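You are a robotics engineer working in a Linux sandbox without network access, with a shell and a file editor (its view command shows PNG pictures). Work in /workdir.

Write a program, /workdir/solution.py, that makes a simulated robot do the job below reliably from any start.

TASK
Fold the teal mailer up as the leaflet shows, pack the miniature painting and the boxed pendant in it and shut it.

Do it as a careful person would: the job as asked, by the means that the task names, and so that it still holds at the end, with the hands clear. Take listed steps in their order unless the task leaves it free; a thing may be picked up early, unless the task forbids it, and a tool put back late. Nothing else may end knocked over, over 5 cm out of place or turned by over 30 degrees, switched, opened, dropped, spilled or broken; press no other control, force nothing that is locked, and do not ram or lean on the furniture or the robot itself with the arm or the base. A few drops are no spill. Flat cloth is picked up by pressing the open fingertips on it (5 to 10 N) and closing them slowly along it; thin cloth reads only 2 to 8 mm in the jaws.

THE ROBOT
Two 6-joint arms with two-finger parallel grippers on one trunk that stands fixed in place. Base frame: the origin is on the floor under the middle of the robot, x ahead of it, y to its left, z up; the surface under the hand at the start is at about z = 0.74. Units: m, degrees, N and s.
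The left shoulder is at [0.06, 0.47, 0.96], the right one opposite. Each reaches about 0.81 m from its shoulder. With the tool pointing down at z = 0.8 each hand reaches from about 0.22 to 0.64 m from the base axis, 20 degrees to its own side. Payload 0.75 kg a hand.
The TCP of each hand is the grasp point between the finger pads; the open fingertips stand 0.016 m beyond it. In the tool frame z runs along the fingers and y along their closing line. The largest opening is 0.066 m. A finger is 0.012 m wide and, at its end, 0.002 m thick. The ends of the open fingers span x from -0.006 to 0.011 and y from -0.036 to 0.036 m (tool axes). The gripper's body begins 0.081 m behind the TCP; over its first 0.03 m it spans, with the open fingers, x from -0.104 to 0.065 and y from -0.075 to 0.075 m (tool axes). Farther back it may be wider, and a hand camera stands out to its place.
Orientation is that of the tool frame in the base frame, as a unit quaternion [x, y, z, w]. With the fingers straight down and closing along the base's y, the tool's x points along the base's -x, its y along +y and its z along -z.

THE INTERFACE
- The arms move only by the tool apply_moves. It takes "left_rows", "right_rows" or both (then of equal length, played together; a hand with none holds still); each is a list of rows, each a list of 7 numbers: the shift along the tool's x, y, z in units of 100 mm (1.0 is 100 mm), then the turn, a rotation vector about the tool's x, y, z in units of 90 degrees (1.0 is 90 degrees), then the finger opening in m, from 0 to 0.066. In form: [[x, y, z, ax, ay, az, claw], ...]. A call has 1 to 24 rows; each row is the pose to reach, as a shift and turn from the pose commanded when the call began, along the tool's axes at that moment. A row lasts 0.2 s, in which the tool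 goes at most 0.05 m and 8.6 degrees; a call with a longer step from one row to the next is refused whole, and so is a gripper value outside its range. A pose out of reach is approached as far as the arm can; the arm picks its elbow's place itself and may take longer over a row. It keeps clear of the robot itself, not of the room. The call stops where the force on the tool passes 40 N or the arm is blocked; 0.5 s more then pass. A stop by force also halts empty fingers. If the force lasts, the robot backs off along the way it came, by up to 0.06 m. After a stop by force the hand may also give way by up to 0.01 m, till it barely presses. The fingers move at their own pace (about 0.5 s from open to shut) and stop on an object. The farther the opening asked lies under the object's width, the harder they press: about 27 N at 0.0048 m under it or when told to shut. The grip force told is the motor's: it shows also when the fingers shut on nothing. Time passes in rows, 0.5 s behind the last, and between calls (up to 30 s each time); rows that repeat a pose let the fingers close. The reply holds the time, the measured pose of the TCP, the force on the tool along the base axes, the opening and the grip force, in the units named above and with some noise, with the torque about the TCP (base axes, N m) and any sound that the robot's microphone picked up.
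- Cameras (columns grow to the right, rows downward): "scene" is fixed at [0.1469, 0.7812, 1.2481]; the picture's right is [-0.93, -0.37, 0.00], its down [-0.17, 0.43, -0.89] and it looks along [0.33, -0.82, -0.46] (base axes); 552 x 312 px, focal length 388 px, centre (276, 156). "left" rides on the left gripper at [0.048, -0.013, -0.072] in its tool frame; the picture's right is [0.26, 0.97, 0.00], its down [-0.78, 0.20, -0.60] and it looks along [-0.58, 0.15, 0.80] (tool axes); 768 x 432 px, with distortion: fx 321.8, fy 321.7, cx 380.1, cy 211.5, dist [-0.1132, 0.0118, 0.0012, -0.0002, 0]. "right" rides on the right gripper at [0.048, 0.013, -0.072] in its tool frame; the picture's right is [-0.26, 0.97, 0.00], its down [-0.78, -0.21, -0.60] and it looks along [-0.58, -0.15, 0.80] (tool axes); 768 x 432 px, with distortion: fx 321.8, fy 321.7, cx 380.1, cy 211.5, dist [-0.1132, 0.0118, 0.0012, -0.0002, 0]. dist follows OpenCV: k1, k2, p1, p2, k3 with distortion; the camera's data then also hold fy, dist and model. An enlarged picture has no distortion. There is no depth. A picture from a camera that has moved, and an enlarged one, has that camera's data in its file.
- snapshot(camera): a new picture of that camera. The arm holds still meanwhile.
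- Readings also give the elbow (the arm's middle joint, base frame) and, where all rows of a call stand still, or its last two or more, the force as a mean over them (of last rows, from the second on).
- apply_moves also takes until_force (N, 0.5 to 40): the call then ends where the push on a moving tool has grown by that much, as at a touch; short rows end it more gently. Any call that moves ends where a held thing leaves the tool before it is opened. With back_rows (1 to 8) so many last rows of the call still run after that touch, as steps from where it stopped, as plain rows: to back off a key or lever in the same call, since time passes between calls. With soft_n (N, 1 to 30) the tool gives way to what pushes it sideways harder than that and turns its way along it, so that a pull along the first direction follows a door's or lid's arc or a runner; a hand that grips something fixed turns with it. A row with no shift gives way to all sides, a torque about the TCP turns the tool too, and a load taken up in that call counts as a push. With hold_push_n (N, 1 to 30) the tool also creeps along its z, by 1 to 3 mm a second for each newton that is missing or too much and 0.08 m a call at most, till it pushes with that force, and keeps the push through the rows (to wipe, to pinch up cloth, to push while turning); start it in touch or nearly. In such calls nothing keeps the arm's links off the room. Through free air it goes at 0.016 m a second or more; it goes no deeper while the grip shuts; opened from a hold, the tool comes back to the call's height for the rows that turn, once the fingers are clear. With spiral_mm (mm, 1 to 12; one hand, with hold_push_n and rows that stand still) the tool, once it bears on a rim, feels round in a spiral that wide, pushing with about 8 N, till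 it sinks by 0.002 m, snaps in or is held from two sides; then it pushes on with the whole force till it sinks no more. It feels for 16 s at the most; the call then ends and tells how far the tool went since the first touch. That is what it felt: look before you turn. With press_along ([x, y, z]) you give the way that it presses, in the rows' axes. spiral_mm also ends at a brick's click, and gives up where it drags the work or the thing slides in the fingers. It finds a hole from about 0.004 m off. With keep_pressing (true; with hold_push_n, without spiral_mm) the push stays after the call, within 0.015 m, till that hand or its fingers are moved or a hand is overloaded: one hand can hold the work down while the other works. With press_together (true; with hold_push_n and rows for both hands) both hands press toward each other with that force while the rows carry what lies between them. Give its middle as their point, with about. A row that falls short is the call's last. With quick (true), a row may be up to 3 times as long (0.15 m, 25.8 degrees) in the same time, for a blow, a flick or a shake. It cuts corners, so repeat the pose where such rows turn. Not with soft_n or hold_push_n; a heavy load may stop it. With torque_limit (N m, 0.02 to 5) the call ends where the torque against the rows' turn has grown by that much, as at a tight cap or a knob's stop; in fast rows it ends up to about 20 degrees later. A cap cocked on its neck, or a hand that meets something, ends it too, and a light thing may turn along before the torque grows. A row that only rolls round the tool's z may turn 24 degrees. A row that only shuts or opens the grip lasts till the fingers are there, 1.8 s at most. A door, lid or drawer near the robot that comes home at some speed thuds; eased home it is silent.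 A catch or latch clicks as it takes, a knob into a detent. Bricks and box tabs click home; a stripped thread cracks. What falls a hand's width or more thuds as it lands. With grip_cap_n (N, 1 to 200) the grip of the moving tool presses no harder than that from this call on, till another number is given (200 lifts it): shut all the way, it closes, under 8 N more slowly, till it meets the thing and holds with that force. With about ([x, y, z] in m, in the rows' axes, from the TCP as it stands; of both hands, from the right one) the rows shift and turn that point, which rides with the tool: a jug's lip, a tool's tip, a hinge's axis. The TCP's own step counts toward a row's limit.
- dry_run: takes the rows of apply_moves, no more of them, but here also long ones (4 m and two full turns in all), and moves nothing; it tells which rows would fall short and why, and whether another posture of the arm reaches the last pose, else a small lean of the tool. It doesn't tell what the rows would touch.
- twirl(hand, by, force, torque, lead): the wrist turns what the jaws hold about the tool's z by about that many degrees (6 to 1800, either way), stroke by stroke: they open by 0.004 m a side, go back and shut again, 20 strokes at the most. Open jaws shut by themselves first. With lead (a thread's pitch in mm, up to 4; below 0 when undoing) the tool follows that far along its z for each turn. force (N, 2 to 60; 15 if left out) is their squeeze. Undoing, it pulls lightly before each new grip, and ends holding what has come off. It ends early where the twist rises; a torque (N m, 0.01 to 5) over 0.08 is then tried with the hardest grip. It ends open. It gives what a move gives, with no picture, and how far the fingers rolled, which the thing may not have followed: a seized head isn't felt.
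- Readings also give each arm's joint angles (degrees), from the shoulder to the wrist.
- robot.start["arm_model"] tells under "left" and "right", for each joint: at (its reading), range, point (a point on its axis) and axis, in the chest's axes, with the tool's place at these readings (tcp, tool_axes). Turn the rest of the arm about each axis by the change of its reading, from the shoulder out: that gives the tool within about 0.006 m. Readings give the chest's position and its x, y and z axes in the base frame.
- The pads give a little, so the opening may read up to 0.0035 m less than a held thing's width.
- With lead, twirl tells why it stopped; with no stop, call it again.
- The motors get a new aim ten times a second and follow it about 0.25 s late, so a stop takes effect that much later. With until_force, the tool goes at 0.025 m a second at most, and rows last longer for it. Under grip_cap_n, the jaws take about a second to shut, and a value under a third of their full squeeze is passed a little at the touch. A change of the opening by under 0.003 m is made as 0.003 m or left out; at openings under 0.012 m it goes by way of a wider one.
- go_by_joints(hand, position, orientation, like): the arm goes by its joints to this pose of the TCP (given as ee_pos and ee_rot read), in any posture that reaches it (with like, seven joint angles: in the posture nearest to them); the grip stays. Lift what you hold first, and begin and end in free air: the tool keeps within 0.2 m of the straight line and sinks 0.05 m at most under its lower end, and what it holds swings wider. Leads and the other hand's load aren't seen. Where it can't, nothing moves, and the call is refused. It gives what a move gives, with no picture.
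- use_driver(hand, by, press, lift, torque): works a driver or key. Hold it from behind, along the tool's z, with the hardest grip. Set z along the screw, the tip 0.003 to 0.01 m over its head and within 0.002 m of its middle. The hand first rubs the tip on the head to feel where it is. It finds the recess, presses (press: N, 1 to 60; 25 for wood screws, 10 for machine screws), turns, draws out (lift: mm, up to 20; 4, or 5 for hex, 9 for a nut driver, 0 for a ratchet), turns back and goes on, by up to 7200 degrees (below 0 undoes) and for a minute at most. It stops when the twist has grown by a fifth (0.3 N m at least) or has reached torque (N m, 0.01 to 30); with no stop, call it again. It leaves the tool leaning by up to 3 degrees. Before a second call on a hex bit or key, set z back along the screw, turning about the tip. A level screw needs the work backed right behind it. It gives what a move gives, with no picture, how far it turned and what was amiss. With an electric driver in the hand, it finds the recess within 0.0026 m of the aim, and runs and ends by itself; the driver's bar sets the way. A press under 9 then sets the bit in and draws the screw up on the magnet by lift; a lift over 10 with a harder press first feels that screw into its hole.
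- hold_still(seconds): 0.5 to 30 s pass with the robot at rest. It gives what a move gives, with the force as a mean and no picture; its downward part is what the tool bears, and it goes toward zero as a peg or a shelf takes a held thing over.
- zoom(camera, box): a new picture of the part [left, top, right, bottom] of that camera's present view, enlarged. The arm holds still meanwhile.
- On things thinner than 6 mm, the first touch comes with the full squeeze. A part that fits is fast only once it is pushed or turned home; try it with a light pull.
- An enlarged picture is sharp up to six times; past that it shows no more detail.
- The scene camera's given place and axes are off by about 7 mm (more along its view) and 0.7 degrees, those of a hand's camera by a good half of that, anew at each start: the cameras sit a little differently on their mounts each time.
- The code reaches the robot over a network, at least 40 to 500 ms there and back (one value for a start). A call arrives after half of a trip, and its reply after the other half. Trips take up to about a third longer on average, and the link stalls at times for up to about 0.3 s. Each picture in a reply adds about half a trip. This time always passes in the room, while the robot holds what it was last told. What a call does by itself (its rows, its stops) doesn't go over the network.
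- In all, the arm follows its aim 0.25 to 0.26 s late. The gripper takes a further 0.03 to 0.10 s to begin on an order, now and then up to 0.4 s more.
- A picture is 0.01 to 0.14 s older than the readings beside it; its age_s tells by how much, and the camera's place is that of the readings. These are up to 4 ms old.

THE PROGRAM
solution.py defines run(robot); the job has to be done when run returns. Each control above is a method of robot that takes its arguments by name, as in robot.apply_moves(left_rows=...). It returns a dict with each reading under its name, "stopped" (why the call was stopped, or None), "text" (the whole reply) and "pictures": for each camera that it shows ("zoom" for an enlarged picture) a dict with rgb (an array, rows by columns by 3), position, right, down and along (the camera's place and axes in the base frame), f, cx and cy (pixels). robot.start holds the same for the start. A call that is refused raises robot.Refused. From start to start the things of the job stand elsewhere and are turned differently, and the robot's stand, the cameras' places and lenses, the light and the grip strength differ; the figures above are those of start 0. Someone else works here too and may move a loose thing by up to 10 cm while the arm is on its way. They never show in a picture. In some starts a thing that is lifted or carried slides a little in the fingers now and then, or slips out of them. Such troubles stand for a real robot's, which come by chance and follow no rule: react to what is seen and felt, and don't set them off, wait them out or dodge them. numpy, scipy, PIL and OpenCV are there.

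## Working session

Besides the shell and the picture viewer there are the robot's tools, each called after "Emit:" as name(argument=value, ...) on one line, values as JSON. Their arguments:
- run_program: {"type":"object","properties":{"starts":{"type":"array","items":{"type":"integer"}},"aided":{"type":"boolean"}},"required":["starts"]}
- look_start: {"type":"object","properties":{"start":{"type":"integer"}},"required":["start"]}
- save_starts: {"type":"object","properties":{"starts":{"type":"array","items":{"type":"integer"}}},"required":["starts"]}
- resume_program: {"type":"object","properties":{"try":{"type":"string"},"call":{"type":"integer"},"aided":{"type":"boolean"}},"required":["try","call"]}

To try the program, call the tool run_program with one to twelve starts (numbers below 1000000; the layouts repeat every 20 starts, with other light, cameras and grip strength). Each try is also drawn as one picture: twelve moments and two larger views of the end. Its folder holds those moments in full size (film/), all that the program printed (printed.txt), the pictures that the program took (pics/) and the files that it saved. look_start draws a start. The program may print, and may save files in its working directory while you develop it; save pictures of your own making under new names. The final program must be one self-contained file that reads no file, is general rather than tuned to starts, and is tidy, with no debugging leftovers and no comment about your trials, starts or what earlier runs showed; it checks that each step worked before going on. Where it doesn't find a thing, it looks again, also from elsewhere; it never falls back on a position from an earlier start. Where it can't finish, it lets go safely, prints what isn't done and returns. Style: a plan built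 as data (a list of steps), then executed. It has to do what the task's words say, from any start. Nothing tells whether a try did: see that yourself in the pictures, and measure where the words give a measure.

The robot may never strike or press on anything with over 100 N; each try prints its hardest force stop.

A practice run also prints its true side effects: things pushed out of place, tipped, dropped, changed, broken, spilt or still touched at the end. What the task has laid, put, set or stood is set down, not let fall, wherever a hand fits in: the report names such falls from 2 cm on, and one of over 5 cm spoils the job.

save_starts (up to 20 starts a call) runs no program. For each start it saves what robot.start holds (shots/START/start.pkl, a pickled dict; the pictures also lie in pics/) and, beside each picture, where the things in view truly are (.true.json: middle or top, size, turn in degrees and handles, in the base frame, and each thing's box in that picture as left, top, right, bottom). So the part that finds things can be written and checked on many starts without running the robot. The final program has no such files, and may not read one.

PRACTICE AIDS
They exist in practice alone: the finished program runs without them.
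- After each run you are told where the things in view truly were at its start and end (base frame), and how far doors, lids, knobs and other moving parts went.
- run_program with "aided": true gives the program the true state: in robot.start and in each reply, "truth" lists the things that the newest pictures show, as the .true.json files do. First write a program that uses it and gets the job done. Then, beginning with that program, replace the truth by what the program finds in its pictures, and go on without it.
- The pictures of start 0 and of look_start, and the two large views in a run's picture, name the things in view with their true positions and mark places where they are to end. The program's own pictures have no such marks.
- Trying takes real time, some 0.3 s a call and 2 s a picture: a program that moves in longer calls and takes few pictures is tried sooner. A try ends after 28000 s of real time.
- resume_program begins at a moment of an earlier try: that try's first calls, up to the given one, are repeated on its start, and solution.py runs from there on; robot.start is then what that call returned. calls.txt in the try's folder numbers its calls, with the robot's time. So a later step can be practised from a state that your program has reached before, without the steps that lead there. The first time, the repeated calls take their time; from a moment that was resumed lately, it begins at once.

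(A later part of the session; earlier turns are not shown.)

View /workdir/tmp/m.png

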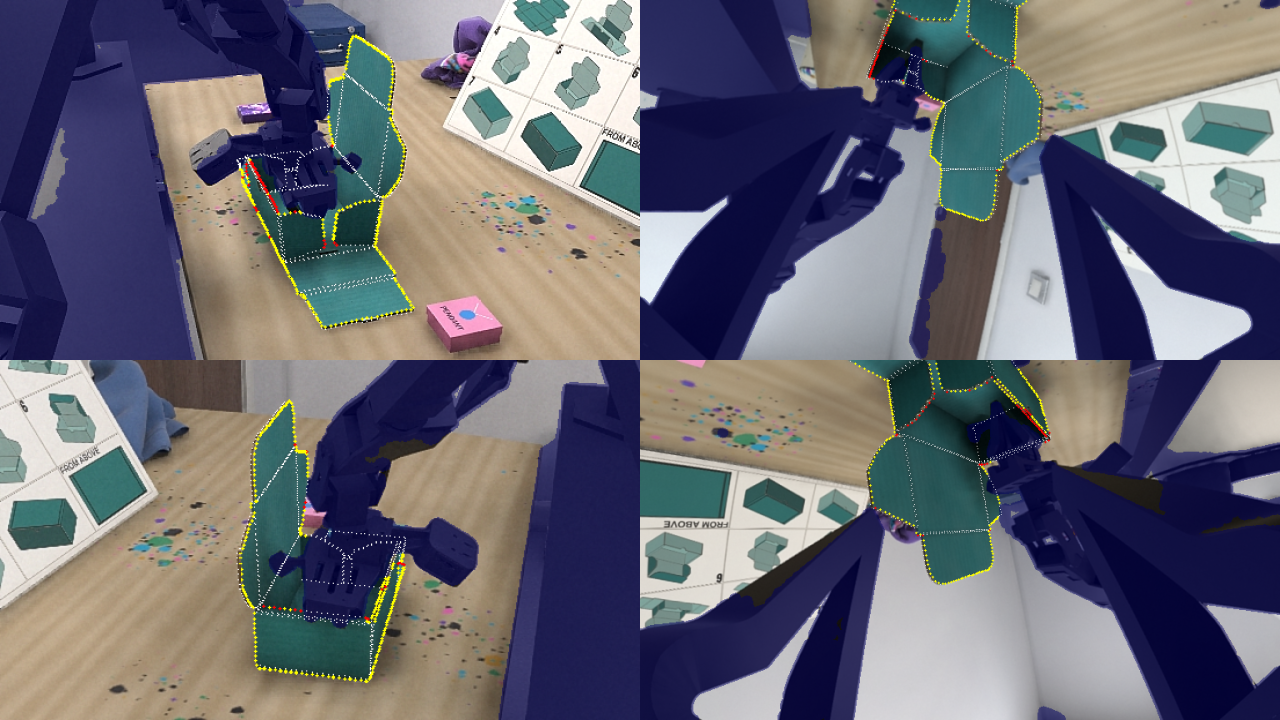

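```bash
cd /workdir; for s in 14 1; do echo "=== $s"; awk '/ACT bend the tuck/{c=1} /ACT shut/{d++} c && d<2' runs/050_start$s/log.txt | cut -c1-175; done; grep "STEP 30" runs/050_start14/log.txt;  grep "STEP 2[5-8]" runs/050_start14/log.txt | cut -c1-200
```

```text
=== 14
 707  1459 ACT bend the tuck flap
 708  1464   mv  r [150.  20. 240.] e[ 2.3 -1.5 -2.8] g30 [354 1 -88] 
 709  1465   mv  r [ 24.  54. 230.] e[ 0.4 -2.6 -1.5] g30 [354 1 -88] 
 710  1467   mv  r [  5.  53. 182.] e[-0.5  1.   1.4] g30 [354 1 -88] 
 711  1468   mv  r [  5.  53. 182.] e[-1.   1.2  0.1] g2 [354 1 -88] 
 712  1470   mv  r [  5.  53. 182.] e[-1.   1.3  0.1] g2 f[ 0.  0. -6.] [354 1 -88] 
 713  1472   mv  r [  5.  32. 178.] e[-1.9 -0.9  0.1] g2 f[ 0.  0. -6.] [355 2 -89] l=7 tf=24
 714  1474   mv  r [  5.  25. 169.] e[-2.7  1.   0.3] g2 f[ 0.  0. -6.] [356 3 -89] tf=57
 715  1476   mv  r [  5.  22. 159.] e[-3.2 -0.4  0.1] g2 f[ 0.  0. -6.] [357 3 -88] tf=84
 717  1482   mv  r [  5.  27. 174.] e[0.5 3.2 0.4] g2 [356 -1 -89] l=3 tf=47
 718  1484   mv  r [  5.  27. 174.] e[0.2 3.6 1.2] g20 [356 -1 -89] 
 719  1485   mv  r [ 26. -13. 207.] e[-0.9  0.8 -1.7] g20 [356 -1 -89] 
 720  1487   mv  r [126. -13. 227.] e[-1.2  4.6 -2.5] g20 [356 -1 -89] 
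 722  1494   mv  r [197. -47. 170.] e[-1.1  2.9 -0.4] g66 [356 -1 -89] 
 725  1494 LOOK True ['155/174', '252/265', '240/264'] [363.1  -3.5 -89.5] l=-1 tf=48 off [ 7.1 -2.5 -0.5] llw 99/95
 725  1494 STEP 29 bend the tuck flap True x1 [356 -1 -89] bw=90 fw=90 lbe=89 lfe=89 liw=89 llw=95 low=90 lwt=90 rbe=89 rfe=89 riw=89 rlw=95 row=90 rwt=90 tf=47
 725  1494 ACT shut the lid
 726  1499   mv  r [132.  17. 240.] e[ 0.8 -1.4 -1.4] g66 [356 -1 -89] 
 727  1501   mv  r [ 12.  17. 240.] e[ 0.3 -2.9 -0.6] g66 [356 -1 -89] 
 728  1502   mv  r [  2.  17. 198.] e[2.3 4.3 1. ] g66 [356 -1 -89] 
 729  1504   mv  r [  2.   7. 181.] e[0.8 1.9 1.1] g66 f[ 0.  0. -2.] [356 -1 -89] l=4 tf=58
 730  1505   mv  r [  2.  -0. 166.] e[0.7 0.4 0.6] g60 f[-0.  0. -5.] [356 -1 -89] l=7 tf=76
 731  1507   mv  r [  2.  -3. 150.] e[ 0.7 -0.5  0. ] g50 f[-1.  1. -6.] [356 -1 -89] l=10 tf=96
 732  1508   mv  r [  2.  -5. 140.] e[ 0.6  1.2 -0.7] g44 f[-1.  1. -6.] [356 -1 -89] l=12 tf=110
 733  1509   mv  r [  2. -16. 133.] e[0.3 0.9 0.3] g44 f[-0. -0. -5.] [356 -1 -89] l=15
 734  1510   mv  r [  2. -27. 123.] e[0.1 1.  2. ] g45 f[ 0. -0. -5.] [356 -1 -89] l=24 tf=106
 735  1512   mv  r [  2. -36. 109.] e[-0.9 -1.2 -0.6] g49 f[-0. -0. -6.] [356 -1 -89] l=36 tf=105
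 736  1513   mv  r [  2. -43.  92.] e[-2.1 -2.7 -0.1] g49 f[ 0. -0. -6.] [356 -1 -89] l=47 tf=103
 737  1515   mv  r [  2. -46.  78.] e[-2.7 -5.  -4.1] g49 f[ 1. -0. -5.] [359 0 -89] l=61 tf=97
 738  1516   mv  r [  2. -47.  69.] e[ 0.2 -0.8 -2.2] g48 f[ 4. -1. -1.] [365 -3 -89] l=67 tf=91
 739  1517   mv  r [  2. -47.  59.] e[ 0.3 -2.1 -1.8] g52 f[ 4. -2. -1.] [368 -3 -89] l=74 tf=82
 740  1519   mv  r [ 2. -1. 80.] e[-0.3  0.4 -1.9] g66 f[ 0. -1. -3.] [366 -2 -89] tf=64
 741  1520   mv  r [ 2. -4. 74.] e[-1.1 -0.1 -2.1] g66 f[ 0. -1. -4.] [365 -1 -89] l=81 tf=60
 742  1522   mv  r [ 2. -5. 67.] e[-1.   0.1  1.2] g66 f[ 2. -2. -2.] [364 -2 -89] l=85 tf=52
 743  1523   mv  r [ 2. -5. 62.] e[-0.8  1.   4.8] g66 f[ 3. -2. -4.] [364 -2 -89] tf=45
 744  1524   mv  r [ 2. -5. 61.] e[-2.   1.8  5. ] g66 f[ -0.   0. -10.] [365 0 -89] tf=40
 746  1533   mv  r [  2.  -5. 141.] e[ 0.   1.4 -0.2] g66 [363 -1 -89] l=53 tf=49
 747  1536   mv  r [196. -45. 170.] e[-3.2 -0.2  0.4] g66 [363 -1 -89] 
 750  1536 LOOK True ['208/240', '129/224', '120/209'] [370.2  -3.8 -89.4] l=91 tf=85 off [ 7.2 -2.8 -0.4] tf 85/49!! llw 99/95 rlw 98/95
 750  1536 STEP 30 shut the lid True x1 [363 -1 -89] bw=91 fw=91 lbe=89 lfe=90 liw=89 llw=95 low=90 lwt=90 l=53 rbe=90 rfe=90 riw=89 rlw=95 row=90 rwt=90 tf=49
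=== 1
 610  1073 ACT bend the tuck flap
 611  1077   mv  r [150.  20. 240.] e[-0.3 -1.6  0.6] g30 [363 -7 -91] 
 612  1078   mv  r [ 24.  45. 230.] e[ 1.5  0.7 -1.6] g30 [363 -7 -91] 
 613  1079   mv  r [  5.  47. 182.] e[4.  1.8 1. ] g30 [363 -7 -91] 
 614  1081   mv  r [  5.  47. 182.] e[ 3.   1.  -1.3] g2 [362 -6 -92] 
 615  1082   mv  r [  5.  47. 182.] e[ 2.8  2.6 -1.2] g2 f[ 0.  0. -6.] [362 -6 -92 TILT 1] 
 616  1084   mv  r [  5.  27. 177.] e[-2.2 -3.9 -2.4] g2 f[ 0.  0. -6.] [369 -1 -92] l=13 tf=20
 617  1086   mv  r [  5.  20. 168.] e[-4.  -3.6 -2.1] g2 f[ 0.  0. -6.] [372 0 -92] tf=50
 618  1087   mv  r [  5.  18. 158.] e[-4.9 -2.1 -1.5] g2 f[ 0.  0. -6.] [374 1 -92] tf=78
 620  1093   mv  r [  5.  22. 173.] e[-0.5  2.2  0.4] g2 [371 -3 -93 TILT 1] l=7 tf=44
 621  1095   mv  r [  5.  22. 173.] e[-1.5  1.9  0.9] g20 [371 -3 -93] l=4
 622  1096   mv  r [ 26. -20. 205.] e[-0.5 -0.5  0.3] g20 [371 -3 -93] 
 623  1097   mv  r [126. -20. 225.] e[-1.1  2.2 -1. ] g20 [371 -3 -93] 
 625  1104   mv  r [195. -41. 170.] e[-2.7  0.5 -1.6] g66 [371 -3 -93] 
 628  1104 LOOK True ['197/205', '244/265', '222/243'] [375.4  -2.5 -93.2] l=2 tf=44 off [ 4.4  0.5 -0.2] lwt 92/89 liw 87/90 llw 102/95 rlw 97/95
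 628  1104 STEP 29 bend the tuck flap True x1 [371 -3 -93] bw=91 fw=90 lbe=89 lfe=89 liw=90 llw=95 low=90 lwt=89 l=4 rbe=90 rfe=89 riw=89 rlw=95 row=90 rwt=91 tf=43
 628  1104 ACT shut the lid
 629  1108   mv  r [132.   8. 240.] e[-2.1 -1.8 -0.8] g66 [371 -3 -93] 
 630  1110   mv  r [ 12.   8. 240.] e[ 3.7  0.5 -0.4] g66 [371 -3 -93] 
 631  1111   mv  r [  2.   8. 198.] e[-0.2 -0.8  0.2] g66 [371 -3 -93] 
 632  1112   mv  r [  2.  -3. 178.] e[0.3 3.1 2.3] g66 f[ 0.  0. -2.] [371 -3 -93] l=8 tf=55
 633  1114   mv  r [  2.  -9. 162.] e[-0.3 -1.4 -0.1] g59 f[ 0. -0. -5.] [371 -3 -93] l=12 tf=76
 634  1114   mv  r [  2. -11. 146.] e[-0.1 -1.6 -0.1] g50 f[ 0.  0. -6.] [371 -3 -93] l=14 tf=96
 635  1116   mv  r [  2. -12. 136.] e[-0.3  0.4  0.4] g44 f[-0.  0. -6.] [371 -3 -93] l=17 tf=109
 636  1116   mv  r [  2. -17. 133.] e[-1.  -0.5 -0. ] g44 f[-0. -0. -5.] [371 -3 -93] 
 637  1118   mv  r [  2. -28. 123.] e[-0.8  1.5  2.5] g45 f[ 1. -1. -5.] [371 -3 -93] l=23
 638  1119   mv  r [  2. -38. 108.] e[-1.  -1.4 -2. ] g38 f[ 1. -1. -6.] [370 -3 -93] l=39 tf=113
 639  1120   mv  r [  2. -44.  92.] e[-1.7 -1.   0.4] g48 f[ 3. -1. -4.] [371 -3 -93] l=45 tf=108
 640  1122   mv  r [  2. -47.  78.] e[-1.7 -4.3 -1.7] g48 f[ 4. -2. -4.] [371 -3 -93] l=58 tf=103
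 641  1123   mv  r [  2. -48.  69.] e[-2.5 -1.6  3.6] g50 f[ 4. -1. -2.] [372 -3 -93] 
 642  1124   mv  r [  2. -48.  59.] e[-4.6  0.3 13.3] g51 f[ 4. -1. -4.] [374 -1 -93] 
 643  1125   mv  r [ 2. -3. 80.] e[-3.1  2.   4.4] g66 f[-0. -1. -3.] [375 -1 -93] l=67 tf=84
 644  1126   mv  r [ 2. -5. 74.] e[-3.2  0.6  0.5] g66 f[-0. -1. -4.] [374 -1 -93] l=78 tf=61
 645  1128   mv  r [ 2. -6. 66.] e[-1.5 -0.3  1.6] g66 f[ 3. -2. -3.] [373 -3 -93] l=85 tf=55
 646  1128   mv  r [ 2. -7. 62.] e[-1.5  0.5  4.9] g66 f[ 4. -2. -5.] [373 -3 -93] tf=46
 647  1130   mv  r [ 2. -7. 61.] e[-2.6  1.3  5.7] g66 f[ -0.   0. -10.] [373 -2 -93] tf=43
 649  1138   mv  r [  2.  -7. 141.] e[0.6 3.7 3.4] g66 [375 0 -93] l=53 tf=52
 650  1142   mv  r [200. -44. 170.] e[-2.8  1.5 -1.1] g66 [375 0 -93] 
 653  1142 LOOK True ['200/214', '289/308', '142/213'] [380.1   0.4 -92.9] l=51 tf=53 off [5.1 0.4 0.1] lwt 92/89 liw 87/91 llw 102/95
 750  1536 STEP 30 shut the lid True x1 [363 -1 -89] bw=91 fw=91 lbe=89 lfe=90 liw=89 llw=95 low=90 lwt=90 l=53 rbe=90 rfe=90 riw=89 rlw=95 row=90 rwt=90 tf=49
 582  1229 STEP 25 fold the right lid wing True x1 [357 -4 -87] bw=90 fw=90 lbe=89 lfe=89 liw=89 low=90 lwt=91 rbe=89 rfe=89 riw=89 rlw=95 row=90 rwt=91
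 617  1296 STEP 26 fold the left lid wing True x1 [358 -2 -87] bw=90 fw=90 lbe=89 lfe=89 liw=89 llw=95 low=90 lwt=90 rbe=89 rfe=89 riw=89 rlw=95 row=90 rwt=90
 679  1414 STEP 27 pack the miniature painting True x2 [354 4 -90] bw=90 fw=90 lbe=89 lfe=89 liw=89 llw=95 low=90 lwt=90 rbe=89 rfe=89 riw=89 rlw=95 row=90 rwt=90
 707  1459 STEP 28 pack the boxed pendant True x1 [354 1 -88] bw=90 fw=90 lbe=89 lfe=89 liw=89 llw=95 low=90 lwt=90 rbe=89 rfe=89 riw=89 rlw=95 row=90 rwt=90
```

```bash
cd /workdir && ls && ls dev && wc -l dev/*.py
```

```text
dev
pics
runs
shots
solution.py
start0
state.pkl
tmp
aid.py
bench.py
c1.py
core.py
core_046.py
dbg.py
e1.py
e10.py
e11.py
e12.py
e13.py
e14.py
e15.py
e16.py
e17.py
e18.py
e19.py
e2.py
e20.py
e21.py
e22.py
e23.py
e24.py
e3.py
e4.py
e5.py
e6.py
e7.py
e8.py
e9.py
geo.py
h6.py
job.py
lib0.py
lib1.py
lib2.py
loc.py
mk.sh
off.py
s1.py
s1b.py
s2.py
s3.py
s4.py
s4_ok046.py
see.py
sim.py
st.sh
vis.py
vt.py
    54 dev/aid.py
   263 dev/bench.py
    16 dev/c1.py
   254 dev/core.py
   230 dev/core_046.py
   114 dev/dbg.py
    21 dev/e1.py
    18 dev/e10.py
    20 dev/e11.py
     7 dev/e12.py
    25 dev/e13.py
    21 dev/e14.py
    28 dev/e15.py
    25 dev/e16.py
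    22 dev/e17.py
    19 dev/e18.py
    17 dev/e19.py
    24 dev/e2.py
    12 dev/e20.py
    21 dev/e21.py
    31 dev/e22.py
    36 dev/e23.py
    35 dev/e24.py
    23 dev/e3.py
    19 dev/e4.py
    21 dev/e5.py
    19 dev/e6.py
    20 dev/e7.py
    26 dev/e8.py
    28 dev/e9.py
    50 dev/geo.py
    45 dev/h6.py
   769 dev/job.py
    31 dev/lib0.py
    81 dev/lib1.py
   109 dev/lib2.py
     7 dev/loc.py
    28 dev/off.py
    77 dev/s1.py
    87 dev/s1b.py
   108 dev/s2.py
   178 dev/s3.py
   275 dev/s4.py
   275 dev/s4_ok046.py
   295 dev/see.py
   166 dev/sim.py
    67 dev/vis.py
    16 dev/vt.py
  4133 total
```

```bash
cd /workdir && cat dev/core.py
```

```text
"""Folds a roll-end mailer, packs two things in it and shuts it, with two soft arms and three cameras."""
import re
from collections import namedtuple
from contextlib import suppress

import cv2
import numpy as np
from scipy.spatial.transform import Rotation as Rot

TABLE = 0.74
SIDE = {'left': -1, 'right': 1}
HAND_OF = {-1: 'left', 1: 'right'}
UPPER, FORE, WRIST, KINK = 0.30585, 0.3, 0.19973, np.radians(11.226)
TIP = np.array([0.0025, 0, 0.016])
STIFFNESS = np.array([70, 280, 350, 50, 100, 20.0])
OPEN = 0.066


class Trouble(Exception):
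    """A step cannot go on as planned."""


def turn(axis, deg):
    axis = np.array(axis, float)
    return Rot.from_rotvec(axis / np.linalg.norm(axis) * np.radians(deg)).as_matrix()


def rot_z(a):
    c, s = np.cos(a), np.sin(a)
    return np.array([[c, -s, 0], [s, c, 0], [0, 0, 1.0]])


def rot_y(a):
    c, s = np.cos(a), np.sin(a)
    return np.array([[c, 0, s], [0, 1.0, 0], [-s, 0, c]])


def yawed(deg):
    return rot_z(np.radians(deg))


def heading(deg):
    return yawed(deg)[:, 0]


def cos(deg):
    return np.cos(np.radians(deg))


def sin(deg):
    return np.sin(np.radians(deg))


def shoulder(side):
    return np.array([0.06, -0.47 * side, 0.96])


def rotation(vector):
    return cv2.Rodrigues(np.array(vector, float))[0]


def chain(side, q, trim=np.zeros(12)):
    """TCP place and axes, and a point and direction for each joint's axis.

    An arm's trim holds six joint offsets, its base's shift and turn, and its camera's shift and turn."""
    q = q + trim[:6]
    s, A = shoulder(side) + trim[6:9], rotation(trim[9:12]) @ rot_z(q[0])
    elbow = s + A @ rot_y(q[1] + KINK)[:, 2] * UPPER
    B = A @ rot_y(q[1] + q[2])
    wrist = elbow + B[:, 2] * FORE
    C = B @ rot_z(q[3])
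    R = C @ rot_y(q[4]) @ rot_z(q[5])
    return (wrist + R[:, 2] * WRIST, R, np.array([s, s, elbow, wrist, wrist, wrist]),
            np.array([A[:, 2], A[:, 1], A[:, 1], B[:, 2], C[:, 1], R[:, 2]]))


def forward(side, q, trim=np.zeros(12)):
    return chain(side, q, trim)[:2]


def inverse(side, p, R, trim=np.zeros(12)):
    base = rotation(trim[9:12])
    w, R = base.T @ (p - R[:, 2] * WRIST - shoulder(side) - trim[6:9]), base.T @ R
    c = (w @ w - UPPER ** 2 - FORE ** 2) / (2 * UPPER * FORE)
    if c > 0.995:
        raise Trouble(f'the {HAND_OF[side]} hand cannot reach {p.round(3)}')
    bend = np.arccos(c)
    q0 = np.arctan2(w[1], w[0])
    q1 = np.arctan2(np.hypot(w[0], w[1]), w[2]) - np.arctan2(FORE * np.sin(bend), UPPER + FORE * c) - KINK
    M = (rot_z(q0) @ rot_y(q1 + bend + KINK)).T @ R
    return np.array([q0, q1, bend + KINK, np.arctan2(M[1, 2], M[0, 2]),
                     np.arccos(np.clip(M[2, 2], -1, 1)), np.arctan2(M[2, 1], -M[2, 0])]) - trim[:6]


def friction_lag(q, way):
    """How far each joint trails its command, by the way (-1 to 1) it last moved."""
    load = 0.7 * np.sin(q[1] + KINK) + 0.3 * np.sin(q[1] + q[2])
    rising = np.array([.2, np.interp(load, [.4, .65, .8, .9], [.45, .3, .12, -.25]),
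                       np.interp(load, [.4, .65, .85], [.4, .5, 1]), .25, .25, .3])
    falling = np.array([-.2, np.interp(load, [.37, .62, .71, .85], [-.52, -1.05, -1.4, -2]),
                        np.interp(load, [.4, .65, .8, .9], [-.5, -.35, -.15, .15]), -.25, -.3, -.3])
    return np.radians((rising + falling) / 2 + (rising - falling) / 2 * way)


class Hand:
    """One soft arm. Goals are true fingertip poses; commands allow for joint offsets, friction and load."""

    def __init__(self, side):
        self.side, self.name = side, HAND_OF[side]
        self.trim = np.zeros(18)
        self.way = np.zeros(6)
        self.finger = 0         # the fingertip that goals refer to: -1 or 1 along tool y, 0 for their middle
        self.squeeze = 0.0      # how far the asked opening lies under the expected one
        self.gap = OPEN
        self.load = None        # the thing that it carries

    def read(self, reply):
        R = Rot.from_quat(reply[self.name + '_ee_rot']).as_matrix()
        self.q = inverse(self.side, np.array(reply[self.name + '_ee_pos']), R)
        self.opening = reply[self.name + '_finger_gap']

    def restart(self, command):
        """Take the measured pose as the goal."""
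        self.goal, self.push, self.command = self.pose(), np.zeros(3), command

    def pose(self):
        return forward(self.side, self.q, self.trim)

    def joints(self, p, R):
        return inverse(self.side, p, R, self.trim)

    def lead_with(self, R, way):
        """Refer goals to the fingertip that lies this way at these axes."""
        self.finger = int(np.sign(R[:, 1] @ way))

    def lever(self, gap=None):
        return TIP + [0, self.finger * (self.gap if gap is None else gap) / 2, 0]

    def tip(self):
        p, R = self.pose()
        return p + R @ self.lever()

    def aim(self):
        p, R = self.goal
        return p + R @ self.lever()

    def jacobian(self, q):
        p, R, points, axes = chain(self.side, q)
        return np.cross(axes, p + R @ self.lever() - points)

    def missing_push(self):
        """The further force that would bring the fingertip to its goal."""
        J = self.jacobian(self.q)
        return np.linalg.solve(J.T @ (J / STIFFNESS[:, None]), self.aim() - self.tip())

    def path(self, stops, speed=0.03, spin=6, rest=0):
        """Rows (tip, axes, gap, push) through stops given alike; None keeps a value, but drops a push."""
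        last, rows = (self.aim(), self.goal[1], self.gap, self.push), []
        for stop in stops:
            p0, R0, gap0, push0 = last
            p, R, gap, push = (list(stop) + [None] * 3)[:4]
            last = p, R, gap, push = (p0 if p is None else np.array(p, float), R0 if R is None else R,
                                      gap0 if gap is None else gap, np.zeros(3) if push is None else np.array(push, float))
            twist = Rot.from_matrix(R0.T @ R).as_rotvec()
            n = max(1, int(np.ceil(max(np.linalg.norm(p - p0) / speed, np.degrees(np.linalg.norm(twist)) / spin,
                                       np.linalg.norm((push - push0) * [1, 1, .25]) / 1.3))))
            rows += [(p0 + (p - p0) * t, R0 @ rotation(twist * t), gap0 + (gap - gap0) * t,
                      push0 + (push - push0) * t) for t in np.arange(1, n + 1) / n]
        return rows + rows[-1:] * rest

    def swing(self, p=None, R=None, gap=None):
        """Like path, through free air, turning the way that the joints allow."""
        p0 = self.aim()
        p, R, gap = p0 if p is None else p, self.goal[1] if R is None else R, self.gap if gap is None else gap
        qa, qb = self.joints(*self.goal), self.joints(p - R @ self.lever(gap), R)
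        n = 1 + int(max(np.degrees(np.abs(qb - qa)[[0, 3, 4, 5]]).max() / 6, np.linalg.norm(p - p0) / 0.03))
        return self.path([(p0 + (p - p0) * t, forward(self.side, qa + (qb - qa) * t, self.trim)[1],
                           self.gap + (gap - self.gap) * t) for t in np.arange(1, n + 1) / n], 0.035, 7)

    def states(self, rows):
        out, way = [], self.way
        before = self.joints(*self.goal)
        for p, R, gap, push in rows:
            goal = (p - R @ self.lever(gap), R)
            q = self.joints(*goal)
            way, before = np.clip(way + np.degrees(q - before) / 0.15, -1, 1), q
            out.append((q + friction_lag(q, way) + self.jacobian(q) @ push / STIFFNESS, gap, way, goal, push))
        return out

    def rows(self, states):
        origin, axes = forward(self.side, self.command)
        out = []
        for command, gap, *_ in states:
            p, R = forward(self.side, command)
            out.append([*map(float, axes.T @ (p - origin) * 10),
                        *map(float, Rot.from_matrix(axes.T @ R).as_rotvec() / (np.pi / 2)),
                        float(np.clip(gap - self.squeeze, 0, OPEN))])
        return out


class Arms:
    """Plays fingertip paths on one hand or both."""

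    def __init__(self, robot):
        self.robot = robot
        self.hands = {side: Hand(side) for side in HAND_OF}
        self.clicks = 0
        self.take(robot.start)
        for hand in self.hands.values():
            hand.restart(hand.q)

    def take(self, reply):
        self.clicks += len(re.findall(r'^heard:.*click', reply.get('text', ''), re.M))
        for hand in self.hands.values():
            if hand.name + '_ee_pos' in reply:
                hand.read(reply)
        return reply

    def dwell(self, seconds):
        self.take(self.robot.hold_still(seconds=seconds))

    def play(self, paths, **options):
        n = max(map(len, paths.values()))
        states = {hand: hand.states(rows + rows[-1:] * (n - len(rows))) for hand, rows in paths.items()}
        i = stops = 0
        while i < n:
            rows = {hand.name + '_rows': hand.rows(s[i:i + 24]) for hand, s in states.items()}
            reply = self.take(self.robot.apply_moves(**rows, **options))
            why = str(reply['stopped'] or '')
            i = min(n, i + (int(re.search(r'row (\d+)', why)[1]) if 'left the tool' in why else 24))
            for hand, s in states.items():
                hand.command, hand.gap, hand.way, hand.goal, hand.push = s[i - 1]
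                if why:
                    hand.command = hand.q
                if hand.load and hand.opening < hand.load.width - 0.01:
                    hand.load.state[:2] = hand.tip()[:2]
                    why, hand.load = f'the {hand.load.name} slipped out of the fingers', None
            if why and 'left the tool' not in why or 'out of reach' in reply['text']:
                for hand in self.hands.values():
                    if hand in states or f'({hand.name} hand)' in why:
                        hand.restart(hand.q)
                raise Trouble(why or 'a pose was out of reach')
            i -= bool(why) and i == n and stops < 3
            stops += bool(why)

    def go(self, hand, *stops, speed=0.03, spin=6, rest=0, **options):
        self.play({hand: hand.path(stops, speed, spin, rest)}, **options)

    def fly(self, *moves):
        """Each move is (hand, tip, axes, gap), through free air; what the hand trails by is then allowed for."""
        self.play({hand: hand.swing(*target) for hand, *target in moves})
        for hand, *_ in moves:
            hand.command = hand.command + 0.7 * (hand.q + friction_lag(hand.q, hand.way) - hand.command)
```

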